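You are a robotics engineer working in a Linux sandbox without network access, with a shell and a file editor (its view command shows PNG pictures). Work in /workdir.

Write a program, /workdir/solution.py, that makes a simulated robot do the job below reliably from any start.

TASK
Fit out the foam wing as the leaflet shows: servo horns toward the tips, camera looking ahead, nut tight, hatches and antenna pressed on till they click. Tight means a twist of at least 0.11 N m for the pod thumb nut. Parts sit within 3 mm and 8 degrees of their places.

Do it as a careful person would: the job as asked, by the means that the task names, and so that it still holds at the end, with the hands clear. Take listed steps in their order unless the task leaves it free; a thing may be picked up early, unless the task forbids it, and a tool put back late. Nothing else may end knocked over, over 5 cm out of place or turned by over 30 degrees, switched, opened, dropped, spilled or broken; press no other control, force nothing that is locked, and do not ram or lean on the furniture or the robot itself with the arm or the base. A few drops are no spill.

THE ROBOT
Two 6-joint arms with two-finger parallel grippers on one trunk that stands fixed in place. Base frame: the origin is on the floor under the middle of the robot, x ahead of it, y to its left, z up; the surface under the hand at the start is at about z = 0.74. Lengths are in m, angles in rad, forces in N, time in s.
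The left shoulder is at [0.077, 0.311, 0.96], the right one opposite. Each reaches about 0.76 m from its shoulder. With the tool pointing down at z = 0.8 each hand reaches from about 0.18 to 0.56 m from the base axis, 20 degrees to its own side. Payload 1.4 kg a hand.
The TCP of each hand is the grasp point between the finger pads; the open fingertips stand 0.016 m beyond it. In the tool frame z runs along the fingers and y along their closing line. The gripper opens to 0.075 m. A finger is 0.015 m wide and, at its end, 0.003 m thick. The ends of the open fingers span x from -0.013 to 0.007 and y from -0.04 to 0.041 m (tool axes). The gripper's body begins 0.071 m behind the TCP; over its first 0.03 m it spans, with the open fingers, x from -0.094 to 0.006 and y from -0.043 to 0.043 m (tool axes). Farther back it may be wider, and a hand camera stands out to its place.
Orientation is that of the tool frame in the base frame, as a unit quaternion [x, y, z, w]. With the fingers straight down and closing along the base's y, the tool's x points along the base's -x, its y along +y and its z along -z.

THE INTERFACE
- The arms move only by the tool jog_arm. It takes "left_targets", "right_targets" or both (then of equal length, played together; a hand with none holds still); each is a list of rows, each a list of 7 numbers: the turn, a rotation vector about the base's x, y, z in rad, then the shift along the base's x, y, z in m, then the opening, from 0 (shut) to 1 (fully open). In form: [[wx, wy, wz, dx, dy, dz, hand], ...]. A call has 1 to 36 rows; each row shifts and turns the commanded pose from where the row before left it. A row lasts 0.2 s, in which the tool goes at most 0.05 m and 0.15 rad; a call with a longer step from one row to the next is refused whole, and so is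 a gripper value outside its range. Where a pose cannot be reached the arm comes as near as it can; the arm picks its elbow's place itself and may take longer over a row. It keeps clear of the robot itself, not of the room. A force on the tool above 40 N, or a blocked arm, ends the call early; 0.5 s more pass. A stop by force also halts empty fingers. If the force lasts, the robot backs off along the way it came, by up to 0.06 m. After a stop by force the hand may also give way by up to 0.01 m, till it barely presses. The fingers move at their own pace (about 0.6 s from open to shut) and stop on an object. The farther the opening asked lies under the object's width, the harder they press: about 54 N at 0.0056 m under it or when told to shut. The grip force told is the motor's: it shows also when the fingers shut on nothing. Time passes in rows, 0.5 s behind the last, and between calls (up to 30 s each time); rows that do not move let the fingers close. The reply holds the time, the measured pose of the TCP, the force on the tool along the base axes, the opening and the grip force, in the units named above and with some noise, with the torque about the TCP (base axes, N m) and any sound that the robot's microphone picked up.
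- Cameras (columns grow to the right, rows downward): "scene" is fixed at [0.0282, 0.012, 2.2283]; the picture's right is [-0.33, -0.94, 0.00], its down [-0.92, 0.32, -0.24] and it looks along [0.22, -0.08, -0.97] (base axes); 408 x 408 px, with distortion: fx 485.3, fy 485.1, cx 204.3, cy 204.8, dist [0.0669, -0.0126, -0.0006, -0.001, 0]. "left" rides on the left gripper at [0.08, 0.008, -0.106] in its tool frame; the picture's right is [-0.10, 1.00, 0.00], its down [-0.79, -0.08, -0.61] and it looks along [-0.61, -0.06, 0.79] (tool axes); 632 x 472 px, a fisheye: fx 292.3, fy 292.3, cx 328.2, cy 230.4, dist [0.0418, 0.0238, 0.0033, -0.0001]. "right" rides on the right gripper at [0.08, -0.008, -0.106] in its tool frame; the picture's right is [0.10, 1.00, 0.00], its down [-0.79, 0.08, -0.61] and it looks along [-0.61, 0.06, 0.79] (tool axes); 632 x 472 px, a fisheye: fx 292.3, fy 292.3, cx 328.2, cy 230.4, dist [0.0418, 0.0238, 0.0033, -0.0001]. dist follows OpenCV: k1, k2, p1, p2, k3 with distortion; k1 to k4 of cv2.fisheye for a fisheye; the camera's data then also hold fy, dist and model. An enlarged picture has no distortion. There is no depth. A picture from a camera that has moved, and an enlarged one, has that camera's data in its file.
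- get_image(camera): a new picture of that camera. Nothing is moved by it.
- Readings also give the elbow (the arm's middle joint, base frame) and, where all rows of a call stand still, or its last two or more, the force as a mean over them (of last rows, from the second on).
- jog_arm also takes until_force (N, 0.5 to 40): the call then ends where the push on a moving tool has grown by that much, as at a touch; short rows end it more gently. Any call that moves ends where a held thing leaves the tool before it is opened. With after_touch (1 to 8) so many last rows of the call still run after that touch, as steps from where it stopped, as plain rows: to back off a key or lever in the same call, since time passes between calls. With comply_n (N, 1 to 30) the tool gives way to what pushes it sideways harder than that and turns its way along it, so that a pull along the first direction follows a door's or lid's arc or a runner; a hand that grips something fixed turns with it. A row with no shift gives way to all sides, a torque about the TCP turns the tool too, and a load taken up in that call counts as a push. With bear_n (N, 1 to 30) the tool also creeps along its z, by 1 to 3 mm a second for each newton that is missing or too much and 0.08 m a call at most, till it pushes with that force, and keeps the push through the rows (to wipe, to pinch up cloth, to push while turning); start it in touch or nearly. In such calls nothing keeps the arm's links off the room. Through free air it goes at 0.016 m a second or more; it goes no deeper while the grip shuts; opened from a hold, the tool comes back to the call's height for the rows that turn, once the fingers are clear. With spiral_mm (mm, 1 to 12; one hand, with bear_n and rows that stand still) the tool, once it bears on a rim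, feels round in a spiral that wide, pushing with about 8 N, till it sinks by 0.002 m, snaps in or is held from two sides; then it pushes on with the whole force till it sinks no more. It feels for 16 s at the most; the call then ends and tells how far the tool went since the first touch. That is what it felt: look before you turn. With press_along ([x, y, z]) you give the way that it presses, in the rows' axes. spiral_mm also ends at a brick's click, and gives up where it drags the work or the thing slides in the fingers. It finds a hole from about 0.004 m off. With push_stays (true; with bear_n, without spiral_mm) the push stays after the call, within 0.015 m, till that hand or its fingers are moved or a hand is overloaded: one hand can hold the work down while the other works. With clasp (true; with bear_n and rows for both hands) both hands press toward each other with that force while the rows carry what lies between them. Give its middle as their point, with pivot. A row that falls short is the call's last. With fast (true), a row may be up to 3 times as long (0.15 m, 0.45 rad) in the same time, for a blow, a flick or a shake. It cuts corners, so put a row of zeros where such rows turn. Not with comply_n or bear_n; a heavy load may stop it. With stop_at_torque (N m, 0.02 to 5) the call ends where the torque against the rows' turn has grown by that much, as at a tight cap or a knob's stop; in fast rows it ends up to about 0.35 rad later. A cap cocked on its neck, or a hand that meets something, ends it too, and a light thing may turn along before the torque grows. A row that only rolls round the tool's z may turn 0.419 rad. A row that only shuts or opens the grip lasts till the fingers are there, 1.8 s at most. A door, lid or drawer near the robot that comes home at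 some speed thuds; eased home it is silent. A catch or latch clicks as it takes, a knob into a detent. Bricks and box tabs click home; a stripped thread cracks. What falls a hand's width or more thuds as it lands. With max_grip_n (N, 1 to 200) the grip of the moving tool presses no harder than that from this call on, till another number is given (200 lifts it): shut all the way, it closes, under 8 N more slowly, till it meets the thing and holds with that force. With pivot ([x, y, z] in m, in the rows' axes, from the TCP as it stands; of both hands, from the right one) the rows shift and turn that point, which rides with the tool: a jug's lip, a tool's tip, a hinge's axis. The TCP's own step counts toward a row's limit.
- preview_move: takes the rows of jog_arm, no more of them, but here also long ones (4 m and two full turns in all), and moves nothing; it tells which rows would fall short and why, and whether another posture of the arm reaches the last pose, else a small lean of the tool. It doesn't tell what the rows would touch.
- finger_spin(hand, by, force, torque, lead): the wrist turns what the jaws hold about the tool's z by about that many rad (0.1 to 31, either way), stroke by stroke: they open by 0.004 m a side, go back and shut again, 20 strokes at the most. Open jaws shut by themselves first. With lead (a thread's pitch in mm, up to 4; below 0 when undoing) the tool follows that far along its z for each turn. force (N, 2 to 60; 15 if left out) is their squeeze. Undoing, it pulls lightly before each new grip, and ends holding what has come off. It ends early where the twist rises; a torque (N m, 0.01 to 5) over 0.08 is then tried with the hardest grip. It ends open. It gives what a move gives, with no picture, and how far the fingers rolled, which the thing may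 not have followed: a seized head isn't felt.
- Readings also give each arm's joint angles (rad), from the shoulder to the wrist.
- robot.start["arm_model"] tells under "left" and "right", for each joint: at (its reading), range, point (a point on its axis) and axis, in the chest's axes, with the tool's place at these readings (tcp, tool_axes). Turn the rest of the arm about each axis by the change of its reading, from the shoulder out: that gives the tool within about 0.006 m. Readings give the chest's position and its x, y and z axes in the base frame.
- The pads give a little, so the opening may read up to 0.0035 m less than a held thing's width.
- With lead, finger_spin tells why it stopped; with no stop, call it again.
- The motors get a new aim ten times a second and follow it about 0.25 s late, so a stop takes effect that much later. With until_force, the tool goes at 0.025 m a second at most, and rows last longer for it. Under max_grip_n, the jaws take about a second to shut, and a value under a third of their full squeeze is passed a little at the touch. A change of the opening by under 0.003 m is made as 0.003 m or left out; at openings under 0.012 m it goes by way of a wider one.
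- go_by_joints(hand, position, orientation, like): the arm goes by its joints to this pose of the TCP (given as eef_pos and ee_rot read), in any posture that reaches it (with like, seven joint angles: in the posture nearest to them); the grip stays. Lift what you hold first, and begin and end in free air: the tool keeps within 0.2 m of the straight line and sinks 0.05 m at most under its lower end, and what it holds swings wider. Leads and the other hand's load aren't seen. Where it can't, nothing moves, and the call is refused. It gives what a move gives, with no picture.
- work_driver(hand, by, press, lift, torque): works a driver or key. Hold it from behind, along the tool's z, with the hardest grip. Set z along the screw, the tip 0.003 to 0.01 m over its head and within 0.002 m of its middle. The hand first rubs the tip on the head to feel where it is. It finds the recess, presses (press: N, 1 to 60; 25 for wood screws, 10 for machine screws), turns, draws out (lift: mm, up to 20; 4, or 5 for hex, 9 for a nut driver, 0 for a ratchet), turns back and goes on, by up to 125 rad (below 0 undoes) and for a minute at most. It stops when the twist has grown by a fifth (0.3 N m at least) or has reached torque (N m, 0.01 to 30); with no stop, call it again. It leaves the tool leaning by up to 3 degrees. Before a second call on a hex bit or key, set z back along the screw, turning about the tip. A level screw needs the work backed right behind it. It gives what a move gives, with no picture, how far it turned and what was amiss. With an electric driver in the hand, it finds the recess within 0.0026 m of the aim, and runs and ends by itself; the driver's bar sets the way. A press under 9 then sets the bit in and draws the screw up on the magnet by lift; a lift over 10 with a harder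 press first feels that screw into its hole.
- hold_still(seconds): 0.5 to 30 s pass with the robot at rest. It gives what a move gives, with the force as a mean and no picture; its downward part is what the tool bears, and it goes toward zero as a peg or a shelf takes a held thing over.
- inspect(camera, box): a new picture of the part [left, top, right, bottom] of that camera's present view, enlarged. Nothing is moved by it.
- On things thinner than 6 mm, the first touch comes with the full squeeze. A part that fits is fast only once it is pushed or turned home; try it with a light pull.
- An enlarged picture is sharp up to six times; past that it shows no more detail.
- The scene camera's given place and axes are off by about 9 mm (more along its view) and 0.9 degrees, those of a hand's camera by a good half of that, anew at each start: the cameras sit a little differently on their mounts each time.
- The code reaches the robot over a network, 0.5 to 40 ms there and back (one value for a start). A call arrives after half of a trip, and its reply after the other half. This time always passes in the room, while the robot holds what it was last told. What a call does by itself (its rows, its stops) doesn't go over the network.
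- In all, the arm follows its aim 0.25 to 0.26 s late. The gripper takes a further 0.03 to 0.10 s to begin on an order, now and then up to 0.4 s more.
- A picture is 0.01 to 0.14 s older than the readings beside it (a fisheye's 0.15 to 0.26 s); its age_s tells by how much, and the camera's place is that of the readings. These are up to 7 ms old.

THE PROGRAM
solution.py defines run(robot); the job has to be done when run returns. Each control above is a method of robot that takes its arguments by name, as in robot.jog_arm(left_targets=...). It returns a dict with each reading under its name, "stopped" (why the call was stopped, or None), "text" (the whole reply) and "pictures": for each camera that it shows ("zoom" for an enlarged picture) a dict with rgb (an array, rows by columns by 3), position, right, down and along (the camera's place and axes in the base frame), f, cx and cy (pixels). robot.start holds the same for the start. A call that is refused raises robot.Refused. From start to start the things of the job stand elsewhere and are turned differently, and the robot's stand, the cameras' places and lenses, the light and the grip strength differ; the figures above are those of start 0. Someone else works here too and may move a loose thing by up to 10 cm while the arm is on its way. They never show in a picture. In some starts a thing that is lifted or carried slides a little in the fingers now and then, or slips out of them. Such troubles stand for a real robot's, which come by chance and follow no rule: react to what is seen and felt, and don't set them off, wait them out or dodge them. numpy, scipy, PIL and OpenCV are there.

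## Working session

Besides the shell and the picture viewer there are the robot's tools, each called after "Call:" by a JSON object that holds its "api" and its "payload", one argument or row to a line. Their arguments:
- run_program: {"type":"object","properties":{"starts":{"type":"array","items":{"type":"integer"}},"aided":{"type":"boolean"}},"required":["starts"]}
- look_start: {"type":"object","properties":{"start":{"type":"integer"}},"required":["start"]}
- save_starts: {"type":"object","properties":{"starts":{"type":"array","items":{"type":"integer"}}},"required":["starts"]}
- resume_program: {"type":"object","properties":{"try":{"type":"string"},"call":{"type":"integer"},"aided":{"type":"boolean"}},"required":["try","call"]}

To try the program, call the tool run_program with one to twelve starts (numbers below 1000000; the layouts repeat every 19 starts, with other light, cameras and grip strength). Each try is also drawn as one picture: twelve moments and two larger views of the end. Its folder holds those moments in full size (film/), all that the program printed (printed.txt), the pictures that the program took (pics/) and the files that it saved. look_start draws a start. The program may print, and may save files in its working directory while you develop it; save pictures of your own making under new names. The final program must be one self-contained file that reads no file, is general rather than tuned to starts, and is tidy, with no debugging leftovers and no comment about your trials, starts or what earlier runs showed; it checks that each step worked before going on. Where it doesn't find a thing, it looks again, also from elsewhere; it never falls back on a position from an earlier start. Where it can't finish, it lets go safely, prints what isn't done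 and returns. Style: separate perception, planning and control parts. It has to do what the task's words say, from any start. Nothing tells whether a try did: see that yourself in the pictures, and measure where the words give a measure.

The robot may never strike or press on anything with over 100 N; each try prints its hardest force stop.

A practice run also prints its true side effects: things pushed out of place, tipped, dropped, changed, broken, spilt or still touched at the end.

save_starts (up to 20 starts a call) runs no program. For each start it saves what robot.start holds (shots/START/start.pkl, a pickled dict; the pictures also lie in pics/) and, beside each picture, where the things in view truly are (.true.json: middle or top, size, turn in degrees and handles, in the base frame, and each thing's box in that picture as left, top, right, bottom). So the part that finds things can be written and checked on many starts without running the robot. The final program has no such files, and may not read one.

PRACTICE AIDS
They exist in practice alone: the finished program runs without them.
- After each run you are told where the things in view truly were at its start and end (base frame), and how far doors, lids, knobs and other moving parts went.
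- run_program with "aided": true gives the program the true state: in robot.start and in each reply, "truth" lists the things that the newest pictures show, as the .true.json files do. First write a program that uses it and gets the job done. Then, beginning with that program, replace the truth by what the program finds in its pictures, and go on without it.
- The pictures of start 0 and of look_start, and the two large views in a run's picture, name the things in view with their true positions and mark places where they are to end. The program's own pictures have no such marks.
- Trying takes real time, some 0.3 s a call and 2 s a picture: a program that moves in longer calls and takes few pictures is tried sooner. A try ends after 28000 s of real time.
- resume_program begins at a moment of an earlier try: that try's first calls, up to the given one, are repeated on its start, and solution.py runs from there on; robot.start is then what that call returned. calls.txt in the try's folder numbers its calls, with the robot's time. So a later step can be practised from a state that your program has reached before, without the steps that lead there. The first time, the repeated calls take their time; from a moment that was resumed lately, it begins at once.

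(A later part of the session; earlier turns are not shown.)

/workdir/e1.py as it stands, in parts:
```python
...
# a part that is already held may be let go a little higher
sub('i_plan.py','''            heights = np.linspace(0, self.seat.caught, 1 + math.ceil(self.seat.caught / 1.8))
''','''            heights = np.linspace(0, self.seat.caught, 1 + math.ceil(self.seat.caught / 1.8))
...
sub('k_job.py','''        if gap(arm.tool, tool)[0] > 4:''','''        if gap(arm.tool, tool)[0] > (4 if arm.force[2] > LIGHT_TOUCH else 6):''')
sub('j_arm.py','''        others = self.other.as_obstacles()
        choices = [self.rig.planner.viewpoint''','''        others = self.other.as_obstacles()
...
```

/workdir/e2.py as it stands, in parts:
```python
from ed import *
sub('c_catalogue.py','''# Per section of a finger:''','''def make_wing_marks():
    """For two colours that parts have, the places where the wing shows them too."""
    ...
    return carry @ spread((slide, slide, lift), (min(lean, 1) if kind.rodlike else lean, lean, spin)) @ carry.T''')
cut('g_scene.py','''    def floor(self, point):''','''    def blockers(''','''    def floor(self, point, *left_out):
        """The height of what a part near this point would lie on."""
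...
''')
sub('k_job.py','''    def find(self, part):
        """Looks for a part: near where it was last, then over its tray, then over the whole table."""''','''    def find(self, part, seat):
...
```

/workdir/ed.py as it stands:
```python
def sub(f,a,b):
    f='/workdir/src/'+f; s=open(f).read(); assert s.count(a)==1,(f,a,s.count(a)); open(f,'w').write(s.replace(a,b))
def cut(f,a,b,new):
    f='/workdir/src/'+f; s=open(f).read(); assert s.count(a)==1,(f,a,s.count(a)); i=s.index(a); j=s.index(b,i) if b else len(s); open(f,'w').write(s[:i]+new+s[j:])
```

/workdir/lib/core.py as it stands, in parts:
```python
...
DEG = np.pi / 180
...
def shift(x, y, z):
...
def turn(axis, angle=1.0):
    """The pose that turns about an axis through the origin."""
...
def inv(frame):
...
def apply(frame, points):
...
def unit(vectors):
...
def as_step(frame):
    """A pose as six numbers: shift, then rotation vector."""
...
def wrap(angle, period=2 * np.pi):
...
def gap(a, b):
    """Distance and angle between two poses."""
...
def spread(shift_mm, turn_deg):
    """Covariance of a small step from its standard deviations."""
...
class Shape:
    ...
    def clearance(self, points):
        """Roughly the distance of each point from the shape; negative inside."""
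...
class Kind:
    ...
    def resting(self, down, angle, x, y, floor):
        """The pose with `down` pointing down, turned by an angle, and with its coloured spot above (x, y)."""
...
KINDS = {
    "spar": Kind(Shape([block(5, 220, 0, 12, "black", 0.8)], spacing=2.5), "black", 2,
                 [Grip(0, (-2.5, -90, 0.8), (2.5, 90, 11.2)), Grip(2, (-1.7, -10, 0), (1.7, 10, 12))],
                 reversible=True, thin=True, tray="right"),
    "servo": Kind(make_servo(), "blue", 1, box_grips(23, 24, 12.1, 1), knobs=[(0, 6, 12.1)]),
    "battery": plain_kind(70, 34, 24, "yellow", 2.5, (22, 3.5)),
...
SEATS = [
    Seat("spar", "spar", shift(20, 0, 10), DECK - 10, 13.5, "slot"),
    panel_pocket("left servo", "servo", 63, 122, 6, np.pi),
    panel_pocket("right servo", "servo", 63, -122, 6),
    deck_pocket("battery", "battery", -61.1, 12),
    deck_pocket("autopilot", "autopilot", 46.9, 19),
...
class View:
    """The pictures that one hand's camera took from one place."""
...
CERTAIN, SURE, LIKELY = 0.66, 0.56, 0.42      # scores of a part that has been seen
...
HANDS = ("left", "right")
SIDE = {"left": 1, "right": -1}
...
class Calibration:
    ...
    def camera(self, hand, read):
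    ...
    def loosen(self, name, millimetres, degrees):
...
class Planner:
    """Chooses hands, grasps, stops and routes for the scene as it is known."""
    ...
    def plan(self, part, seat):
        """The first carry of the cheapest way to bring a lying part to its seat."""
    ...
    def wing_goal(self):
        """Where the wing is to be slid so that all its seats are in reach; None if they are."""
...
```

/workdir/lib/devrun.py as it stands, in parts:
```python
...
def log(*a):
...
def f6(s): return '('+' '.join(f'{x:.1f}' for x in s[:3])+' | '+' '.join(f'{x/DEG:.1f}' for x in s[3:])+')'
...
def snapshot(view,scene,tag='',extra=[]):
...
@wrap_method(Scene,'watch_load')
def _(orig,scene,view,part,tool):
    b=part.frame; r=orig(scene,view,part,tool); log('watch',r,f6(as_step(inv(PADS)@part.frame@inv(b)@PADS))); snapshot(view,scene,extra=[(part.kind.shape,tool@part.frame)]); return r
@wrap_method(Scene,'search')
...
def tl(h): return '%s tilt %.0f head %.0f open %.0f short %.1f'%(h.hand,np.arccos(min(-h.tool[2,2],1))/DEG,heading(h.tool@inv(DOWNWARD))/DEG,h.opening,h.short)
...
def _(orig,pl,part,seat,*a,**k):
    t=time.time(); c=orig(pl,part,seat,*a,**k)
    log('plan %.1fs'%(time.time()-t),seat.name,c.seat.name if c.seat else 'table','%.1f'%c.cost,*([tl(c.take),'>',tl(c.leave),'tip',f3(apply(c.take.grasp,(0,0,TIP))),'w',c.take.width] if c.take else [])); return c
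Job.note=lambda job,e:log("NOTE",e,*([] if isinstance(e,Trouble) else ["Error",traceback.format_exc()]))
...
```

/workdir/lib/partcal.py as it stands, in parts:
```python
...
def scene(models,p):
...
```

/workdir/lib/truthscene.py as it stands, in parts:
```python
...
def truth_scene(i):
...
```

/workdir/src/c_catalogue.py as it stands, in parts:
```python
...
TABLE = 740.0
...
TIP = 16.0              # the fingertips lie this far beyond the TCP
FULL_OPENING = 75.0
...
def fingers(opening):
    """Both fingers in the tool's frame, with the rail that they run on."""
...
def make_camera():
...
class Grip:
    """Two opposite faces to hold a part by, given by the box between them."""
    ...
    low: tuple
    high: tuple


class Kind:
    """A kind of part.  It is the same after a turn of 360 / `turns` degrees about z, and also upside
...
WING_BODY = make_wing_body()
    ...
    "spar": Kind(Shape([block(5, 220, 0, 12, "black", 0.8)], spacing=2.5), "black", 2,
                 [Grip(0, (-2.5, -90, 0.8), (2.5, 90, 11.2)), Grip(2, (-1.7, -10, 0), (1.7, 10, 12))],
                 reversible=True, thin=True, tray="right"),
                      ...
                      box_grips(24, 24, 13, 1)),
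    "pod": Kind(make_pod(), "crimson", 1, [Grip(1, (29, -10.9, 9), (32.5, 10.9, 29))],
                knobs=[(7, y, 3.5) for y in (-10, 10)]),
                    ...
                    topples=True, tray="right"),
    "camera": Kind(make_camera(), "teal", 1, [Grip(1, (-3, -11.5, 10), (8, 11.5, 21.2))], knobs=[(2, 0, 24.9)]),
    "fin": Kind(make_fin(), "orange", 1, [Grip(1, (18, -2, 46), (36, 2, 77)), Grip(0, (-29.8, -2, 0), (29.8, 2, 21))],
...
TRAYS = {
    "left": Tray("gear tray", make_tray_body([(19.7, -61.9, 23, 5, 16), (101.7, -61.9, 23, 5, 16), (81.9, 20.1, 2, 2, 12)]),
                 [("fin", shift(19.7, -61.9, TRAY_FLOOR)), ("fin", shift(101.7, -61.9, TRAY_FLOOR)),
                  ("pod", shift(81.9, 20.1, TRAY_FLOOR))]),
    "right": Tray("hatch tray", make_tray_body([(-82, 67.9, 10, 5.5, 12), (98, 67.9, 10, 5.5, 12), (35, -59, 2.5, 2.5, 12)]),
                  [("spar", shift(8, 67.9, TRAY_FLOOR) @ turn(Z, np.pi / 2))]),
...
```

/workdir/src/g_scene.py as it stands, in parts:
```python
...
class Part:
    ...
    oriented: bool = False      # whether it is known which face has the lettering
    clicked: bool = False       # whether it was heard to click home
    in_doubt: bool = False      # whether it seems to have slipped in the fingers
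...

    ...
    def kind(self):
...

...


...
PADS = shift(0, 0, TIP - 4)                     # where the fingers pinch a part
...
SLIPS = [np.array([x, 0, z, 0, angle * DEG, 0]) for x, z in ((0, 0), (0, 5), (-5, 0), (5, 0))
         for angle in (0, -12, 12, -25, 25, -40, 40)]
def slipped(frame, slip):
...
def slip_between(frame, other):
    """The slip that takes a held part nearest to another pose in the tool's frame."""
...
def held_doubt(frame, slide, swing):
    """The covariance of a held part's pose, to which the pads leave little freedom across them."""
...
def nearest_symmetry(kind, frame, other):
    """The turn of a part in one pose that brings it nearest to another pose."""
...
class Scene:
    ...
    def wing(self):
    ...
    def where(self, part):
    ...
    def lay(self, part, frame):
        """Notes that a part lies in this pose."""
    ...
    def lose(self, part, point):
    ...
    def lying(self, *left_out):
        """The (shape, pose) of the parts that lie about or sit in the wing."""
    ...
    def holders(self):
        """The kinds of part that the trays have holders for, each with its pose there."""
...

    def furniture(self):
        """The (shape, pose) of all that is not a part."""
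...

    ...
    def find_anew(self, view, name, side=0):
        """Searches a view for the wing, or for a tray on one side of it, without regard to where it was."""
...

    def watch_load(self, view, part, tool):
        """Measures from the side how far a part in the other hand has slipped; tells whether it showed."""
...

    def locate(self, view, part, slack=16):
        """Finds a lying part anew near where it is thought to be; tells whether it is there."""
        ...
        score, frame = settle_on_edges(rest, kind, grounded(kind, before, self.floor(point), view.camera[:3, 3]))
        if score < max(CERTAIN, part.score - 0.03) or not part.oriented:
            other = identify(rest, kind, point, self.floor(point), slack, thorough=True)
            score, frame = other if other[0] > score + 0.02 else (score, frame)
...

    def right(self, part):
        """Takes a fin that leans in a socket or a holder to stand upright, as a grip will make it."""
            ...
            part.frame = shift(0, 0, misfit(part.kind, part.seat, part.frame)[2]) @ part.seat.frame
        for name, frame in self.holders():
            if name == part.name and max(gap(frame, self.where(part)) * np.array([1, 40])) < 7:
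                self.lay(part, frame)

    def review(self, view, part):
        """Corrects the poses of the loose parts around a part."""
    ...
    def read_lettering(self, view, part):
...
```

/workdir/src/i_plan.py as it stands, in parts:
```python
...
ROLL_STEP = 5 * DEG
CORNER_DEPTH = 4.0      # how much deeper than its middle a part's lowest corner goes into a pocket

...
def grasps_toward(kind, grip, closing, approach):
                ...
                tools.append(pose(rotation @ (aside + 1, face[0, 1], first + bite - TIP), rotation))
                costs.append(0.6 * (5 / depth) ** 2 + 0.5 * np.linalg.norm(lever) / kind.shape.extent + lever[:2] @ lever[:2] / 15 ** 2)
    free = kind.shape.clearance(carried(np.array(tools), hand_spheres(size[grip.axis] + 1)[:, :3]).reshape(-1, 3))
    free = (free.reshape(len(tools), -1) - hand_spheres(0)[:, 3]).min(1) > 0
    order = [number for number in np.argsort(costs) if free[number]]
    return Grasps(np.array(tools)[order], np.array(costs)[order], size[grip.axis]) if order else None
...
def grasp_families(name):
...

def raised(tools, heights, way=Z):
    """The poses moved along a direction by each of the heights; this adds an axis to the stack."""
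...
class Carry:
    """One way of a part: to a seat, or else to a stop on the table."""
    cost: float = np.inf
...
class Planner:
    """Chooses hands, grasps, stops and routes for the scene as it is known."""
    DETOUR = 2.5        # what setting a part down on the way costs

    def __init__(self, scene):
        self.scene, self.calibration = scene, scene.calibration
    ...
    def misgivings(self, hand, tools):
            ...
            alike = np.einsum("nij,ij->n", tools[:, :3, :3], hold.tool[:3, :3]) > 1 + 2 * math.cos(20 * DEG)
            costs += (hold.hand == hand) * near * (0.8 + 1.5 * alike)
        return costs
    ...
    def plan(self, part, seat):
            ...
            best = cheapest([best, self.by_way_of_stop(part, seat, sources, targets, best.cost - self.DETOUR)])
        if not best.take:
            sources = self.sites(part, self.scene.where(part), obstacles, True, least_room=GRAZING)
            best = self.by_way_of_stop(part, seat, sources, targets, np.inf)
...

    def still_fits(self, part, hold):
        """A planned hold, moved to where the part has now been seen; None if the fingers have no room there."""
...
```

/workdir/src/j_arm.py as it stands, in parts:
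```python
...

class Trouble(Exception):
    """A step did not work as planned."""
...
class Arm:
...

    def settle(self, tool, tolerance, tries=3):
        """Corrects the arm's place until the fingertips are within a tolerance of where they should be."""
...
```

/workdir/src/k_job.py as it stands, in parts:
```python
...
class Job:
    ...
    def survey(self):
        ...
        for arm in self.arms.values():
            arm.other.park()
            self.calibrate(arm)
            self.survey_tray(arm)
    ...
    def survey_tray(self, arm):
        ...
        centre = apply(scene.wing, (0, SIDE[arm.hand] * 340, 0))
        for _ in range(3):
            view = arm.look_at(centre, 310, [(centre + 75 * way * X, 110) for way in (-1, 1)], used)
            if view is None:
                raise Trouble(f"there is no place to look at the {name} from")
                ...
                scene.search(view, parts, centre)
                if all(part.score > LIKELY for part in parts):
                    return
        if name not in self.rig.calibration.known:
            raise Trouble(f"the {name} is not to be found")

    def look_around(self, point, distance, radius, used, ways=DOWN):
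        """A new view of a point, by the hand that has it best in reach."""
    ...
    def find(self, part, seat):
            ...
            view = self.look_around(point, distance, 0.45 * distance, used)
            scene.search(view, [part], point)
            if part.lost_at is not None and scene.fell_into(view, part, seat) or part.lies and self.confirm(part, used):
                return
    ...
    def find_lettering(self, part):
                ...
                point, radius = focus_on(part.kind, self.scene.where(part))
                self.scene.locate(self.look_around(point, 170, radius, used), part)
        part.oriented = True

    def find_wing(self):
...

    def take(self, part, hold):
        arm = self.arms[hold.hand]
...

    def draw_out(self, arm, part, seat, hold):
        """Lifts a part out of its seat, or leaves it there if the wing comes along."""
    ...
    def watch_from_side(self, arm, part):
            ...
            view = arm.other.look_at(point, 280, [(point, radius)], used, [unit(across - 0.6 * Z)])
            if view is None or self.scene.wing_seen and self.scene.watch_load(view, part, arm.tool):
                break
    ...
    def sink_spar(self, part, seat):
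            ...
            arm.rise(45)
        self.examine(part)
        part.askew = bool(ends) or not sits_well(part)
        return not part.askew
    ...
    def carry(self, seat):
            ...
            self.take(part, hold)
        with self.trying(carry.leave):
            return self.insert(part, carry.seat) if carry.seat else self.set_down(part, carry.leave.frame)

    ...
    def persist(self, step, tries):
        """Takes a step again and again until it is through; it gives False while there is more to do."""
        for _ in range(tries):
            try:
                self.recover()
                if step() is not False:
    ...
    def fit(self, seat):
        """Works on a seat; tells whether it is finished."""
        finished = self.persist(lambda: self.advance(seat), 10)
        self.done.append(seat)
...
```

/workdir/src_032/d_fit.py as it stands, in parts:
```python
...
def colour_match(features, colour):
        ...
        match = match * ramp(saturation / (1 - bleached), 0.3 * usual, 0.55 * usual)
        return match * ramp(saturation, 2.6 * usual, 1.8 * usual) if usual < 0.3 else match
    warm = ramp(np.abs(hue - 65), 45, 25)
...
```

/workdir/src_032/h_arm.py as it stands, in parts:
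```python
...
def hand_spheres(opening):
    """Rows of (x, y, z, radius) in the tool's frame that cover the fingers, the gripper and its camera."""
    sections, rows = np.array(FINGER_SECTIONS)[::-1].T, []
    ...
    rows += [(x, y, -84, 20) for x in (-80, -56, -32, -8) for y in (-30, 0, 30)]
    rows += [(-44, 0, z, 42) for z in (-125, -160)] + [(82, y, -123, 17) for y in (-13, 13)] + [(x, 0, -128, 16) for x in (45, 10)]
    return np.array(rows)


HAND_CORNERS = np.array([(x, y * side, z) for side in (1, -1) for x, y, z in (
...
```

```bash
cd /workdir; source env.sh; cp -r src src_033; grep -n "^HANDS\|^SIDE\|^DOWNWARD" src/*.py; cat > e3.py <<'E'
from ed import *
# ---- colours
sub('d_fit.py',"""        return match * ramp(saturation, 2.6 * usual""","""        if colour == "green":       # the mat is paler and bluer
            return match * (1 - ramp(saturation, 0.39, 0.32) * ramp(wrap(hue - 160, 360), 5, 12))
        return match * ramp(saturation, 2.6 * usual""")
# ---- grips
sub('c_catalogue.py','''    high: tuple

''','''    high: tuple
    cost: float = 0.0       # of faces that are second choice

''')
sub('c_catalogue.py','''[Grip(1, (29, -10.9, 9), (32.5, 10.9, 29))],''','''[Grip(1, (29, -10.9, 9), (32.5, 10.9, 29)), Grip(1, (-8, -15, 0), (33, 15, 3.5), 2)],''')
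sub('c_catalogue.py','''    "camera": Kind(make_camera(), "teal", 1, [Grip(1, (-3, -11.5, 10), (8, 11.5, 21.2))], knobs=[(2, 0, 24.9)]),''',
'''    "camera": Kind(make_camera(), "teal", 1, [Grip(1, (-3, -11.5, 10), (8, 11.5, 21.2)), Grip(0, (-9, -9, 0.8), (9, 9, 7.4), 1.5),
                                              Grip(2, (-3.7, -8.5, 0), (8, 8.5, 24.9), 1.5)], knobs=[(2, 0, 24.9)]),''')
sub('c_catalogue.py','Grip(2, (-1.7, -10, 0), (1.7, 10, 12))','Grip(2, (-1.7, -22, 0), (1.7, 22, 12))')
sub('i_plan.py','''                costs.append(0.6 * (5 / depth) ** 2 + 0.5 * np.linalg.norm(lever) / kind.shape.extent + lever[:2] @ lever[:2] / 15 ** 2)''',
'''                costs.append(grip.cost + 0.6 * (5 / depth) ** 2 + 0.5 * np.linalg.norm(lever) / kind.shape.extent
                             + lever[:2] @ lever[:2] / 15 ** 2)''')
# ---- margin of the hand
sub('h_arm.py','''    """Rows of (x, y, z, radius) in the tool's frame that cover the fingers, the gripper and its camera."""''',
'''    """Rows of (x, y, z, radius) in the tool's frame that cover the fingers, the gripper and its camera,
    the more amply the farther from the fingertips."""''')
sub('h_arm.py','''for x in (45, 10)]
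    return np.array(rows)''','''for x in (45, 10)]
    rows = np.array(rows)
    rows[:, 3] += 0.035 * np.maximum(np.hypot(rows[:, 0], rows[:, 2] - TIP) - 35, 0)
    return rows''')
# ---- scene
sub('g_scene.py','''    clicked: bool = False ''','''    obscure: bool = False       # whether it has to be moved before that can be told
    clicked: bool = False ''')
sub('g_scene.py','''    def furniture(self):''','''    def holder_of(self, part):
        """The pose that a tray's holder gives a part that stands in it, or None."""
        frame = self.where(part)
        places = [place @ nearest_symmetry(part.kind, place, frame) for name, place in self.holders() if name == part.name]
        return next((place for place in places if max(gap(place, frame) * np.array([1, 40])) < 7), None)

    def empty_holders(self):
        return [(name, frame) for name, frame in self.holders() if all(gap(other, frame)[0] > 12 for _, other in self.lying())]

    def presume(self, parts):
        """Takes those of some parts that have not been seen to stand in their holders."""
        for name, frame in self.empty_holders():
            if part := next((part for part in parts if part.name == name and not part.lies), None):
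                self.lay(part, frame)

    def furniture(self):''')
cut('g_scene.py','''    def watch_load(self''','''    def locate(self''','''    def watch_load(self, view, part, tool, slack=0.0):
        """Measures from the side how far a part in the other hand has slipped; gives its pose if it showed.
        `slack` is how far, in mm, the two arms may be at odds."""
        view = View(view.pictures, view.camera, [entry for entry in view.blockers if entry[0] is not part.kind.shape])
        blockers = self.blockers(tool[:3, 3], 120) + [(WING_BODY, self.wing, -1)]
        best = Fit(None, None)
        for guess in [part.frame] + [slipped(part.gripped, slip) for slip in SLIPS]:
            doubt = held_doubt(guess, 3, 6) + spread(slack, 0.4 * slack)
            fit = view.fit(part.kind.shape, tool @ guess, doubt, (5 + slack, 3, 1.5, 0.8), blockers)
            best = fit if fit.support > best.support + 0.03 else best
            if best.support > 0.75:
                break
        if best.support < 0.5:
            return None
        part.frame = slipped(part.frame, slip_between(part.frame, inv(tool) @ best.frame))
        part.in_doubt, part.score = False, 0.0
        return best.frame

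''')
sub('g_scene.py','''        if score < max(CERTAIN, part.score - 0.03) or not part.oriented:
''','''        stands = score > LIKELY and part.kind.thin and gap(frame, before)[0] < 7 and self.holder_of(part) is not None
        if not stands and (score < max(CERTAIN, part.score - 0.03) or not part.oriented):
''')
cut('g_scene.py','''        for name, frame in self.holders():
            if name == part.name and max(gap''','''    def review(''','''        if (frame := self.holder_of(part)) is not None:
            self.lay(part, frame)

''')
sub('g_scene.py','''        for name, frame in self.holders():
            part = min((part for part in parts if part.name == name), key=lambda part: part.score, default=None)
            if part and all(gap(other, frame)[0] > 12 for _, other in self.lying()):
''','''        for name, frame in self.empty_holders():
            if part := min((part for part in parts if part.name == name), key=lambda part: part.score, default=None):
''')
# ---- planner
sub('i_plan.py','''CORNER_DEPTH = ''','''MEETING = np.array([385.0, 0.0, 935.0])         # where one hand takes a part over from the other
STAND_OFF = shift(0, 0, -40)                    # the way of a tool back from a part in the air
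OFFERS = np.array([turn(Z, yaw * DEG) @ turn(Y, -tilt * DEG) @ turn(Z, roll * DEG) @ DOWNWARD for yaw in range(0, 360, 20)
                   for tilt in range(15, 106, 15) for roll in range(0, 360, 20)])
CORNER_DEPTH = ''')
sub('i_plan.py','''    """One way of a part: to a seat, or else to a stop on the table."""''','''    """One way of a part: to a seat, or else to a stop on the table, or if it is not left at all, to the other hand."""''')
sub('i_plan.py','''    DETOUR = 2.5        # what setting a part down on the way costs
''','''    DETOUR = 2.5        # what setting a part down on the way costs
    HANDOVER = 4.5      # what passing it from hand to hand costs
''')
sub('i_plan.py','near * (0.8 + 1.5 * alike)','near * (0.8 + 2.5 * alike)')
cut('i_plan.py','''        if not best.take:
            sources = self.sites(part, self.scene.where(part), obstacles, True, least_room=GRAZING)''','''    def still_fits''','''        if best.cost > self.HANDOVER + 3:
            best = cheapest([best, self.by_way_of_hand(part, seat, sources, best.cost - self.HANDOVER)])
        if not best.take:
            sources = self.sites(part, self.scene.where(part), obstacles, True, least_room=GRAZING)
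            best = self.by_way_of_hand(part, seat, sources, np.inf)
            if not (best.take and part.kind.thin):
                best = cheapest([best, self.by_way_of_stop(part, seat, sources, targets, best.cost - self.DETOUR)])
        return best

    def by_way_of_hand(self, part, seat, sources, limit):
        """A carry that only picks a part up, for the other hand to take it over."""
        best = Carry(limit)
        for source in sources:
            targets, picks = self.ends_for(part, other_hand(source.hand), seat), []
            for number in np.argsort(source.bound)[:12]:
                costs, holds = source.rate(number)
                costs = costs + source.families[number].costs
                picks += [(costs[index], holds[index]) for index in np.argsort(costs)[:3]]
            for cost, hold in sorted(picks, key=lambda pair: pair[0])[:6]:
                if cost < best.cost:
                    onward = self.take_over(part.kind, inv(hold.symmetry @ hold.grasp), hold.width, targets, best.cost - cost)
                    best = cheapest([best, Carry(cost + onward.cost, hold)])
        return Carry(best.cost + self.HANDOVER, best.take) if best.take else Carry()

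    def ends_for(self, part, hand, seat):
        """The sites at which a hand can leave a part that is bound for a seat, each with a cost."""
        seats = [seat] + [other for other in self.free_sockets() if part.name == "fin" and other is not seat]
        return [(Site(self, hand, part.kind, grasp_families(part.name), self.scene.wing @ end.frame, self.obstacles(part), False, end),
                 self.DETOUR * (end is not seat)) for end in seats]

    def take_over(self, kind, held, width, targets, limit=np.inf):
        """The cheapest carry, under a limit, to one of some sites of a part that the other hand has in the
        pose `held` in its tool."""
        aloft, best = shift(0, 0, 2 * TABLE), Carry(limit)
        giver = Obstacles([(fingers(round(width)), aloft), (fingers(round(width + 10)), aloft), (HAND_BACK, aloft)])
        ways = np.array([shift(*share * STAND_OFF[:3, 3]) for share in (0, 0.3, 0.6, 1)])
        for target, extra in targets:
            bounds = target.bound + extra + [family.costs[0] for family in target.families]
            for number, symmetry in itertools.product(np.argsort(bounds), kind.symmetries[::math.ceil(len(kind.symmetries) / 8)]):
                if bounds[number] >= best.cost:
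                    break
                family, tools = target.families[number], held @ symmetry @ target.families[number].tools
                opening = min(family.width + 18, FULL_OPENING)
                spheres = np.vstack([hand_spheres(family.width), hand_spheres(opening)])
                room = giver.room(carried(aloft @ tools[:, None] @ ways, spheres[:, :3]), spheres[:, 3], 16).min(1)
                costs = target.rate(number)[0] + family.costs + extra + np.where(room > 4, (16 - room) ** 2 / 50, np.inf)
                if costs[index := costs.argmin()] < best.cost:
                    cost, offer = self.offer(target.hand, apply(held, kind.centre), tools[index], opening)
                    hold = Hold(target.hand, offer @ held, symmetry, family.tools[index], family.width, opening, np.eye(4), 0)
                    best = cheapest([best, Carry(costs[index] + cost, hold, target.rate(number)[1][index], target.seat)])
        return best if best.take else Carry()

    def offer(self, taker, centre, tool, opening):
        """The (cost, pose) of a tool that holds a part out to the taker.  The part's centre and the taker's
        tool are given in its frame."""
        giver, offers, obstacles = other_hand(taker), shift(*MEETING) @ OFFERS @ shift(*-centre), self.obstacles()
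        kinematics, ways = self.calibration.kinematics, np.array([np.eye(4), STAND_OFF])
        offers = offers[kinematics[taker].margin(kinematics[taker].angles(offers @ tool)) > 0.15]
        margin = np.minimum(self.calibration.margin(giver, offers[:, None] @ ways), self.calibration.margin(taker, (offers @ tool)[:, None] @ ways))
        costs = 20 * np.maximum(0.5 - margin.min(1), 0) ** 2 + self.misgivings(taker, offers @ tool)
        for number in np.argsort(costs)[:12]:
            offer = offers[number]
            links = obstacles.plus(arm_obstacles(kinematics[giver], offer, 0)[2:])
            if margin[number].min() > 0.15 and min(obstacles.room_for_arm(kinematics[giver], offer @ ways, 40, 20).min(),
                                                   links.room_for_arm(kinematics[taker], offer @ tool @ ways, opening, 20).min()) >= 20:
                return costs[number], offer
        return np.inf, np.eye(4)

''')
sub('i_plan.py','''def raised(tools''','''def other_hand(hand):
    return HANDS[1 - HANDS.index(hand)]


def raised(tools''')
# ---- job
sub('k_job.py','''                if all(part.score > LIKELY for part in parts):
                    return
        if name not in self.rig.calibration.known:
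            raise Trouble(f"the {name} is not to be found")
''','''                if all(part.score > LIKELY for part in parts):
                    return
        if name not in self.rig.calibration.known:
            raise Trouble(f"the {name} is not to be found")
        scene.presume(scene.parts)
''')
sub('k_job.py','''            scene.search(view, [part], point)
            if part.lost_at''','''            if point is tray:
                scene.find_anew(view, TRAYS[part.kind.tray].name, SIDE[part.kind.tray])
            scene.search(view, [part], point)
            if part.lost_at''')
sub('k_job.py','''                self.scene.locate(self.look_around(point, 170, radius, used), part)
        part.oriented = True
''','''                self.scene.locate(self.look_around(point, 170, radius, used), part)
        part.obscure, part.oriented = not part.oriented and part.lost_at is not None, True
''')
cut('k_job.py','''        arm.other.park()
        arm.opening = hold.opening + 8''','''    def take(self''','''        view = self.look_from_over(arm, part, hold)
        if not scene.finds(view, part):
            point, radius = focus_on(part.kind, hold.frame)
            if scene.finds(self.look_around(point, 190, radius, [unit(point - view.camera[:3, 3])]), part):
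                view = self.look_from_over(arm, part, hold)
            else:
                scene.lose(part, hold.frame[:3, 3])
                scene.search(view, [part], part.lost_at)
                if not part.lies:
                    return None
                scene.read_lettering(view, part)
        if part.name == "fin":
            scene.right(part)
        scene.review(view, part)
        if not (part.oriented or part.obscure):
            self.find_lettering(part)
            return None
        return self.planner.still_fits(part, hold)

    def look_from_over(self, arm, part, hold):
        arm.other.park()
        arm.opening = hold.opening + 8 * (part.name == "fin" and hold.frame[2, 2] > 0.9)
        arm.travel(shift(*35 * way_out(hold.tool)) @ hold.tool @ shift(0, 0, -20))
        return arm.look(focus_on(part.kind, hold.frame, 20))

    def reach_around(self, arm, tool, name, way=None):
        """Brings the open fingers around a thing, from above unless they are to come another way."""
        for height, stride in ((16, 20), (6, 6), (0, 4)):
            if np.linalg.norm(arm.force) < BLOCKED:
                arm.move(shift(*height * (way_out(tool) if way is None else way)) @ tool, stride=stride)
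        arm.settle(tool, 1.2)
        if gap(arm.tool, tool)[0] > (4 if arm.force[2] > LIGHT_TOUCH else 6):
            raise Trouble(f"the fingers did not get around the {name}")

''')
sub('g_scene.py','''    def right(self, part):''','''    def finds(self, view, part):
        """Measures a part where it is thought to be, in a seat or not; tells whether it is there."""
        return self.check_seat(view, part) if part.seat else self.locate(view, part)

    def right(self, part):''')
sub('j_arm.py','''    def settle(self, tool, tolerance, tries=3):''','''    def settle(self, tool, tolerance):''')
sub('j_arm.py','''        for _ in range(tries):
            distance, angle = gap(self.tool @ shift(0, 0, TIP), tool @ shift(0, 0, TIP))
            if distance < tolerance and angle < 0.02 * tolerance:''','''        for _ in range(3):
            distance, angle = gap(self.tool @ shift(0, 0, TIP), tool @ shift(0, 0, TIP))
            if distance < tolerance and angle < 0.02 * tolerance or np.linalg.norm(self.force) > BLOCKED:''')
sub('j_arm.py','''class Trouble(''','''BLOCKED = 10.0      # N


class Trouble(''')
cut('k_job.py','''    def take(self, part, hold):''','''    def draw_out(''','''    def grasp(self, part, hold, way=None):
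        arm = self.arms[hold.hand]
        self.reach_around(arm, hold.tool, part.name, way)
        arm.set_opening(0)
        if not -4 < arm.width - hold.width < 2:
            part.score = 0.0
            raise Trouble(f"the fingers did not close on the {part.name}")
        planned = inv(hold.symmetry @ hold.grasp)
        part.frame = part.gripped = slipped(planned, slip_between(planned, inv(arm.tool) @ hold.frame))
        part.bearer, part.seat, part.score, arm.grip_width = hold.hand, None, 0.75, hold.width
        part.clicked, part.in_doubt, part.blank = False, False, []

    def take(self, part, hold):
        arm, seat = self.arms[hold.hand], part.seat
        self.grasp(part, hold)
        part.taken_from = None if seat or part.name == "fin" or part.obscure else hold.frame
        if seat:
            self.draw_out(arm, part, seat, hold)
        arm.rise(45)

    def hand_over(self, part, seat):
        """Has the other hand take a held part over in the air; gives the seat that it can then be put in."""
        giver, taker = self.arms[part.bearer], self.arms[part.bearer].other
        self.look_at_load(giver, part)
        carry = self.planner.take_over(part.kind, part.frame, giver.grip_width, self.planner.ends_for(part, taker.hand, seat))
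        if not carry.take:
            raise Trouble(f"the {part.name} cannot be handed over")
        with self.trying(carry.take):
            giver.travel(carry.take.frame @ inv(part.frame))
            self.look_at_load(giver, part)
            hold = replace(carry.take, frame=giver.tool @ part.frame)
            taker.opening = hold.opening
            taker.travel(hold.tool @ STAND_OFF)
            try:
                hold.frame = self.scene.watch_load(taker.look(focus_on(part.kind, hold.frame, 20)), part, giver.tool, 3)
                if hold.frame is None:
                    raise Trouble(f"the {part.name} does not show in the other hand")
                self.grasp(part, hold, -hold.tool[:3, 2])
            finally:
                free = taker if part.bearer == giver.hand else giver
                free.set_opening(free.width + 10)
                free.move(free.tool @ STAND_OFF, stride=10)
                free.park()
        return carry.seat

''')
sub('k_job.py','''            if view is None or self.scene.wing_seen and self.scene.watch_load(view, part, arm.tool):''',
'''            if view is None or self.scene.wing_seen and self.scene.watch_load(view, part, arm.tool) is not None:''')
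cut('k_job.py','''        for _ in range(3):
            part.frame = seat.frame''','''        self.examine(part)
        part.askew = bool(ends)''','''        for pushes in range(4):
            part.frame = seat.frame
            ends = next((ends for view in self.views_aslant(part) if (ends := self.scene.raised_ends(view, seat)) is not None), None)
            if ends == []:
                return True
            if ends is None or len(ends) == 2 or pushes == 3:
                break
            arm = self.reach_for(part, (0, ends[0] * (part.kind.shape.high[1] + 32), 16))
            arm.move(shift(*-32 * ends[0] * self.scene.wing[:3, 1]) @ arm.tool, stride=4)
            self.rig.calibration.loosen("wing", 3, 1)
            arm.rise(45)
''')
sub('k_job.py','''        with self.trying(carry.leave):
            return self.insert''','''        if part.obscure:
            part.obscure, part.oriented, part.lost_at = False, False, None
            return self.set_down(part)
        if not carry.leave:
            with self.trying(carry.take):
                return self.insert(part, self.hand_over(part, seat))
        with self.trying(carry.leave):
            return self.insert''')
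sub('k_job.py','self.advance(seat), 10)','self.advance(seat), 24)')
E
python3 e3.py && python3 build.py && python3 - <<'E'
s=open('/workdir/lib/devrun.py').read()
s=s.replace("""def _(orig,scene,view,part,tool):
    b=part.frame; r=orig(scene,view,part,tool); log('watch',r,f6(as_step(inv(PADS)@part.frame@inv(b)@PADS))); snapshot(view,scene,extra=[(part.kind.shape,tool@part.frame)]); return r""",
"""def _(orig,scene,view,part,tool,*a):
    b=part.frame; r=orig(scene,view,part,tool,*a); log('watch',r is not None,f6(as_step(inv(PADS)@part.frame@inv(b)@PADS)),*(['all',f6(as_step(inv(tool@b)@r))] if a and r is not None else [])); snapshot(view,scene,extra=[(part.kind.shape,tool@part.frame if r is None else r)]); return r""")
s=s.replace("'>',tl(c.leave),","'>',tl(c.leave) if c.leave else 'HANDOVER',")
open('/workdir/lib/devrun.py','w').write(s)
E
cat t7.py; cat lib/truthscene.py | head -30
```

```text
src/f_calibration.py:5:HANDS = ("left", "right")
src/f_calibration.py:6:SIDE = {"left": 1, "right": -1}
src/h_arm.py:5:DOWNWARD = pose(rotation=np.diag([-1.0, 1, -1]))
from truthscene import *
import time
def tl(h): return '%.0f'%(np.arccos(min(-h.tool[2,2],1))/DEG)
only=sys.argv[1].split(',')
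for i in map(int,sys.argv[2:]):
    S=truth_scene(i); P=Planner(S); out=[]; t0=time.time()
    g=P.wing_goal()
    if g is not None: S.calibration.put("wing",g)
    for t in TRAYS.values():
        g=P.tray_goal(t.name)
        if g is not None: h=P.sliding(t.name,g); out.append(t.name+(" "+h.hand+str(h.grasp[:3,3].round()) if h else " STUCK")); S.calibration.put(t.name,g)
    for seat in SEATS:
        parts=[p for p in S.parts if p.name==seat.kind and not p.seat and p.bearer]
        if not parts: out.append(seat.name[:8]+' absent'); continue
        part=parts[0]
        if seat.kind in only:
            f=S.where(part); msg=seat.name[:9]+str(f[:3,3].round())+':'
            for leg in range(4):
                c,part=min(((P.plan(p,seat),p) for p in parts),key=lambda e:e[0].cost); parts=[part]
                if not c.take: msg+='NONE'; break
                msg+=f"{c.take.hand[0].upper()}{tl(c.take)}/{tl(c.leave)}"+f'({c.cost:.1f})'
                if c.seat is seat: break
                msg+='}' if c.seat else '>'; S.lay(part,c.leave.frame); part.seat=c.seat
            out.append(msg)
        part.bearer,part.frame,part.seat='wing',seat.frame,seat
    print(i,'%.0fs'%(time.time()-t0),' '.join(out),flush=True)
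from cal import *
import os
def frame_of(t,kind):
    K=KINDS[kind]; f=turn(Z,(t['yaw']+90)*DEG)
    if t['tilt']>60: f=f@turn(Y,np.pi/2)
    c=apply(f,K.shape.middle); return shift(t['centre'][0]*1000-c[0],t['centre'][1]*1000-c[1],t['foot_top_z'][0]*1000-apply(f,K.shape.corners)[:,2].min())@f
def extras(i):
    fn=f'/workdir/v/extra{i}.pkl'
    if not os.path.exists(fn):
        _,NOM,M=pickle.load(open('/workdir/fingercal.pkl','rb'))
        C,V=load_survey(i); S=Scene(C,{h:inv(NOM[h]) for h in HANDS}); l=survey_log(i)
        e=[e for e in l if e['tag']=='survey left2'][0]; v=View([Picture(e['pic'])],C.camera('left',camera_pose(e['pic'])@NOM['left']),V['left',0].blockers)
        v.pictures=[Picture(e['pic'],foam_balance(v,S.wing))]
        S.leaflet,sc=search_leaflet(v,S.wing)
        parts=[p for p in S.parts if p.name in('spar','nut','antenna','tail hatch','nose hatch')]
        for k in (0,1): S.search(V['right',k],parts,C.place('hatch tray')[:3,3])
        pickle.dump((S.wing,S.leaflet,{p.name:S.where(p) for p in parts if p.bearer},C.place('hatch tray')),open(fn,'wb'))
    return pickle.load(open(fn,'rb'))
def truth_scene(i):
    r=pickle.load(open(f'/workdir/shots/{i}/start.pkl','rb')); T=truth(i)
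    C=Calibration({h:Kinematics(r['arm_model'][h],np.array(r['chest position'])) for h in HANDS},{h:np.eye(4) for h in HANDS},['wing',*[t.name for t in TRAYS.values()]])
    _,NOM,M=pickle.load(open('/workdir/fingercal.pkl','rb')); C.mounts={h:inv(NOM[h]) for h in HANDS}
    S=Scene(C,C.mounts); wing,leaf,found,htray=extras(i)
    w=[t for t in T if t['name']=='foam wing'][0]; C.put('wing',shift(w['centre'][0]*1000,w['centre'][1]*1000,740)@turn(Z,(w['yaw']+90)*DEG))
    S.leaflet=S.wing@inv(wing)@leaf
    for t in T:
        k=NAMES.get(t['name'])
        p=next((p for p in S.parts if p.name==k and p.bearer is None),None)
        if p: p.bearer,p.frame,p.score='table',frame_of(t,k),1
    fins=sorted([p for p in S.parts if p.name=='fin' and p.bearer],key=lambda p:p.frame[0,3]); C.put('gear tray',fins[0].frame@inv(TRAYS['left'].holders[0][1]))
```

```bash
cd /workdir; source env.sh; cat > t30.py <<'E'
from truthscene import *
import time
def tl(h): return '%.0f'%(np.arccos(min(-h.tool[2,2],1))/DEG)
rng=np.random.default_rng(1)
for name in sys.argv[1].split(','):
  K=KINDS[name]
  for down in K.rests[1:]:
    out=[]
    for i in map(int,sys.argv[2:]):
        S=truth_scene(i); P=Planner(S); t0=time.time()
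        g=P.wing_goal()
        if g is not None: S.calibration.put("wing",g)
        seat=[s for s in SEATS if s.kind==name][-1 if i%2 else 0]; part=next(p for p in S.parts if p.name==name)
        for _ in range(200):
            f=K.resting(down,rng.uniform(0,7),rng.uniform(230,520),rng.uniform(-260,260),TABLE)
            if P.obstacles(part).room(apply(f,K.shape.skin)*(1,1,0)+(TABLE+9)*Z,0,8)>7.9: break
        S.lay(part,f); part.seat=None; c=P.plan(part,seat); msg='NONE'
        if c.take:
            msg=f"{c.take.hand[0].upper()}{tl(c.take)}/{tl(c.leave) if c.leave else 'H'}({c.cost:.1f})"
            if not c.leave:
                t1=time.time(); o=P.take_over(K,inv(c.take.symmetry@c.take.grasp),c.take.width,P.ends_for(part,other_hand(c.take.hand),seat))
                msg+=f"[{tl(o.take)},{tl(o.leave)} {time.time()-t1:.0f}s]"
        out.append(msg+' %.0fs'%(time.time()-t0))
    print(name,down.round(1),' | '.join(out),flush=True)
E
timeout 550 python3 t30.py spar,fin,camera,pod 0 1 2 5
```

```text
spar [ 1. -0.  0.] L15/H(14.3)[66,15 6s] 45s | L30/H(13.9)[52,0 6s] 52s | L30/H(13.9)[52,0 7s] 43s | L15/H(14.3)[66,15 6s] 55s
fin [ 0.  1. -0.] NONE 2s | NONE 2s | NONE 2s | NONE 2s
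fin [-0. -1. -0.] NONE 2s | NONE 2s | NONE 2s | NONE 2s
camera [ 1. -0. -0.] R30/31(5.8) 7s | L30/31(5.8) 7s | L15/46(6.1) 4s | L30/31(5.8) 6s
camera [-1.  -0.   0.2] L1/1(11.5) 11s | L1/1(11.5) 12s | L44/49(9.0) 9s | L44/49(8.4) 12s
camera [-0.  1. -0.] R15/51(8.6) 7s | R15/51(8.9) 8s | L15/51(14.0) 10s | R15/51(10.5) 7s
camera [-0. -1.  0.] R15/51(9.9) 7s | L0/H(9.6)[66,15 0s] 15s | L15/51(9.1) 8s | L15/H(8.9)[63,0 0s] 9s
camera [ 0.1 -0.   1. ] R35/46(13.0) 12s | L25/30(13.5) 14s | L25/30(13.3) 12s | R25/30(13.3) 8s
pod [ 0.7 -0.  -0.7] R13/30(0.6) 1s | R13/30(0.6) 0s | R2/2(3.6) 2s | L2/45(1.6) 0s
pod [-0.5  0.   0.8] L42/H(9.9)[63,15 0s] 13s | L27/H(11.3)[60,15 1s] 25s | L3/H(11.1)[77,0 1s] 16s | R18/H(11.2)[62,45 1s] 16s
```

```bash
cd /workdir; source env.sh; cat > e4.py <<'E'
from ed import *
sub('i_plan.py','''            for number in np.argsort(source.bound)[:12]:
                costs, holds = source.rate(number)
                costs = costs + source.families[number].costs
                picks += [(costs[index], holds[index]) for index in np.argsort(costs)[:3]]
            for cost, hold in sorted(picks, key=lambda pair: pair[0])[:6]:
                if cost < best.cost:
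''','''            for number in np.argsort(source.bound)[:16]:
                costs, holds = source.rate(number)
                costs = costs + source.families[number].costs
                picks += [(costs[index], holds[index]) for index in np.argsort(costs)[:2]]
            for cost, hold in sorted(picks, key=lambda pair: pair[0])[:4]:
                if cost + (4 if best.take else 1) < best.cost:
''')
sub('i_plan.py','''        giver = Obstacles([(fingers(round(width)), aloft), (fingers(round(width + 10)), aloft), (HAND_BACK, aloft)])
        ways = np.array([shift(*share * STAND_OFF[:3, 3]) for share in (0, 0.3, 0.6, 1)])
''','''        giver = Obstacles([(fingers(round(width + 5)), aloft), (HAND_BACK, aloft)])
        ways = np.array([shift(*share * STAND_OFF[:3, 3]) for share in (0, 0.4, 1)])
''')
sub('i_plan.py','''itertools.product(np.argsort(bounds), kind''','''itertools.product(np.argsort(bounds)[:12], kind''')
sub('i_plan.py','''                if bounds[number] >= best.cost:
                    break
                family, tools = target.families[number], held @ symmetry @ target.families[number].tools
                opening = min(family.width + 18, FULL_OPENING)
                spheres = np.vstack([hand_spheres(family.width), hand_spheres(opening)])
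                room = giver.room(carried(aloft @ tools[:, None] @ ways, spheres[:, :3]), spheres[:, 3], 16).min(1)
                costs = target.rate(number)[0] + family.costs + extra + np.where(room > 4, (16 - room) ** 2 / 50, np.inf)
                if costs[index := costs.argmin()] < best.cost:
''','''                if bounds[number] + 0.5 >= best.cost:
                    break
                family, tools = target.families[number], held @ symmetry @ target.families[number].tools
                costs, opening = target.rate(number)[0] + family.costs + extra, min(family.width + 16, FULL_OPENING)
                if (hopeful := costs + 0.5 < best.cost).any():
                    spheres = hand_spheres(opening - 8)
                    room = giver.room(carried(aloft @ tools[hopeful, None] @ ways, spheres[:, :3]), spheres[:, 3], 16).min(1)
                    costs[hopeful] += np.where(room > 5, (16 - room) ** 2 / 50, np.inf)
                if costs[index := costs.argmin()] + 0.5 < best.cost:
''')
E
python3 e4.py; python3 build.py; cat > t31.py <<'E'
from truthscene import *
K=KINDS['fin']; S=truth_scene(0); P=Planner(S); part=next(p for p in S.parts if p.name=='fin'); S.lay(part,K.resting(K.rests[1],1,250,120,TABLE))
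for f in grasp_families('fin'): print(f.width,f.tools[0][:3,1].round(1),f.tools[0][:3,2].round(1),len(f.tools),f.costs[0].round(1)) if f.width>50 and abs(f.tools[0][1,2])>0.9 else 0
for s in P.sites(part,S.where(part),P.obstacles(part),True,least_room=GRAZING):
    print([(s.families[n].width,s.bound[n].round(1),s.least(n).round(1)) for n in np.argsort(s.bound)[:6]])
E
python3 t31.py; timeout 300 python3 t30.py spar 0 1
```

```text
59.6 [1. 0. 0.] [0. 1. 0.] 5 0.8
59.6 [1. 0. 0.] [ 0. -1.  0.] 5 0.8
59.6 [-1. -0. -0.] [ 0. -1.  0.] 5 0.8
59.6 [-1. -0. -0.] [0. 1. 0.] 5 0.8
[(np.float64(59.6), np.float64(0.0), np.float64(inf)), (np.float64(4.0), np.float64(inf), np.float64(inf)), (np.float64(4.0), np.float64(inf), np.float64(inf)), (np.float64(4.0), np.float64(inf), np.float64(inf)), (np.float64(4.0), np.float64(inf), np.float64(inf)), (np.float64(4.0), np.float64(inf), np.float64(inf))]
[(np.float64(59.6), np.float64(0.0), np.float64(inf)), (np.float64(59.6), np.float64(0.9), np.float64(inf)), (np.float64(4.0), np.float64(inf), np.float64(inf)), (np.float64(4.0), np.float64(inf), np.float64(inf)), (np.float64(4.0), np.float64(inf), np.float64(inf)), (np.float64(4.0), np.float64(inf), np.float64(inf))]
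spar [ 1. -0.  0.] L30/H(14.3)[52,0 2s] 12s | L30/H(13.8)[52,0 2s] 11s
```

```bash
cd /workdir; source env.sh; cat > t31.py <<'E'
from truthscene import *
K=KINDS['fin']; S=truth_scene(0); P=Planner(S); part=next(p for p in S.parts if p.name=='fin'); S.lay(part,K.resting(K.rests[1],1,350,560,TABLE))
print(S.where(part).round(2))
for f in grasp_families('fin'):
    if f.width>50 and f.tools[0][0,1]>0: print(f.tools[0][:3,2].round(2),len(f.tools),f.costs[0].round(1),[apply(t,(0,0,TIP)).round(1).tolist() for t in f.tools[:2]]) if f.tools[0][1,2]>0.4 else 0
s=P.sites(part,S.where(part),P.obstacles(part),True,least_room=GRAZING)[0]
n=s.bound.argmin(); tools=S.where(part)@s.families[n].tools
print([apply(t,(0,0,TIP)).round(1) for t in tools],s.obstacles.room_for_arm(S.calibration.kinematics['left'],tools,68.6,4),s.rate(n)[0])
E
python3 t31.py
```

```text
[[  0.54  -0.    -0.84 378.93]
 [  0.84   0.     0.54 532.87]
 [  0.    -1.     0.   742.  ]
 [  0.     0.     0.     1.  ]]
[0. 1. 0.] 5 0.8 [[0.0, 13.2, 16.2], [0.0, 13.2, 13.9]]
[array([365.2, 541.7, 728.8]), array([367.2, 540.4, 728.8]), array([369.2, 539.1, 728.8]), array([371.2, 537.8, 728.8]), array([373.2, 536.5, 728.8])] [-11.24 -11.24 -11.24 -11.25 -11.25] [inf inf inf inf inf]
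```

```bash
cd /workdir; source env.sh; python3 - <<'E'
from ed import *
sub('i_plan.py','''hand_spheres(0)[:, 3]).min(1) > 0
''','''hand_spheres(0)[:, 3]).min(1) > -4 * kind.thin      # a fin's shape stands as its hull
''')
E
python3 build.py; timeout 300 python3 t30.py fin 0 1 2 5;  timeout 200 python3 t7.py spar,fin,pod,camera,antenna,nut 0 3 6 11
```

```text
fin [ 0.  1. -0.] L30/30(24.2) 26s | L15/H(11.9)[68,60 1s] 8s | R30/30(22.3) 14s | R30/30(28.0) 14s
fin [-0. -1. -0.] L30/30(22.8) 19s | R30/30(26.8) 22s | L15/H(9.3)[56,15 1s] 6s | R30/30(24.1) 21s
0 14s spar[ 407. -394.  744.]:R0/0(2.4) motor pod[484. 245. 744.]:L45/45(2.7) thumb nut[ 248. -573.  740.]:R15/15(0.7) antenna[ 537. -521.  750.]:R41/45(5.9)>R0/0(0.3) camera[453. 215. 744.]:L0/0(0.6) right fin[417. 167. 744.]:R30/30(3.3) left fin[498. 162. 744.]:L15/15(1.3)
3 23s spar[ 455. -425.  744.]:R0/0(2.4) motor pod[724. 173. 740.]:NONE thumb nut[ 367. -565.  744.]:R15/15(0.7) antenna[ 606. -503.  750.]:R34/6(13.1)>R25/60(5.2)>R0/0(0.3) camera[540. 203. 744.]:L15/15(2.2) right fin[464. 158. 744.]:R60/60(3.7) left fin[546. 158. 744.]:L30/30(1.7)
6 14s spar[ 460. -304.  744.]:R0/0(2.4) motor pod[527. 340. 744.]:L15/15(0.7) thumb nut[ 452. -451.  744.]:R15/15(1.7) antenna[ 581. -457.  750.]:R40/45(5.0)>R0/0(0.3) camera[486. 324. 744.]:L0/0(0.6) right fin[464. 258. 744.]:L45/45(3.8) left fin[546. 258. 744.]:L15/15(1.3)
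11 6s gear tray left[60. 92. 21.] spar[ 292. -255.  744.]:R0/0(2.4) motor pod[416. 393. 744.]:L15/15(0.3) thumb nut[ 255. -372.  744.]:R15/15(0.7) antenna[ 418. -394.  750.]:R40/45(5.0)>R0/0(0.3) camera[386. 360. 744.]:L0/0(0.6) right fin[353. 310. 744.]:L45/45(3.0) left fin[353. 310. 744.]:L15/15(1.3)
```

```bash
cd /workdir; source env.sh; python3 - <<'E'
from ed import *
cut('i_plan.py','''    free = kind.shape.clearance(carried(''','''    order = [number''','''    spheres = hand_spheres(size[grip.axis] + 1)
    room = kind.shape.clearance(carried(np.array(tools), spheres[:, :3]).reshape(-1, 3)).reshape(len(tools), -1) - spheres[:, 3]
    free = np.all(room > -4 * kind.thin * (spheres[:, 2] > 0), 1)       # a fin's hull stands out over its foot
''')
E
python3 build.py; cat > t31.py <<'E'
from truthscene import *
import time
K=KINDS['fin']; S=truth_scene(0); P=Planner(S); part=next(p for p in S.parts if p.name=='fin'); seat=SEATS[15]
for ang,x,y in ((1,250,-160),(4,500,120),(2.5,500,-120)):
  S.lay(part,K.resting(K.rests[1],ang,x,y,TABLE))
  for source in P.sites(part,S.where(part),P.obstacles(part),True,least_room=GRAZING):
    targets,picks=P.ends_for(part,other_hand(source.hand),seat),[]
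    for number in np.argsort(source.bound)[:16]:
        costs, holds = source.rate(number); costs = costs + source.families[number].costs
        picks += [(costs[index], holds[index]) for index in np.argsort(costs)[:2]]
    print(source.hand,[t.bound.min().round(1) for t,_ in targets])
    for cost,hold in sorted(picks,key=lambda p:p[0])[:4]:
        if hold: print('  %.1f'%cost,hold.grasp[:3,2].round(1),'x',hold.grasp[:3,0].round(1),apply(hold.grasp,(0,0,TIP)).round(0),'%.1f'%P.take_over(K,inv(hold.symmetry@hold.grasp),hold.width,targets).cost)
E
python3 t31.py
```

```text
left [np.float64(0.0), np.float64(0.8)]
right [np.float64(inf), np.float64(0.1)]
  3.7 [0.  1.  0.3] x [ 0.  -0.3  1. ] [ 0. -0. 14.] 3.7
  3.7 [0.  1.  0.3] x [ 0.  -0.3  1. ] [ 0. -0. 12.] 3.7
  4.0 [0. 1. 0.] x [0. 0. 1.] [0. 1. 9.] 3.7
  4.0 [0. 1. 0.] x [0. 0. 1.] [0. 1. 7.] 3.7
left [np.float64(0.0), np.float64(0.8)]
  6.3 [0.  0.7 0.7] x [ 0.   0.7 -0.7] [0. 0. 5.] 3.2
  7.6 [0.  0.7 0.7] x [ 0.   0.7 -0.7] [ 0. -2.  7.] 3.2
right [np.float64(inf), np.float64(0.1)]
left [np.float64(0.0), np.float64(0.8)]
right [np.float64(inf), np.float64(0.1)]
```

```bash
cd /workdir; ./dev_drop.sh '[0,15]' 1100
```

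```text
(no output)
```

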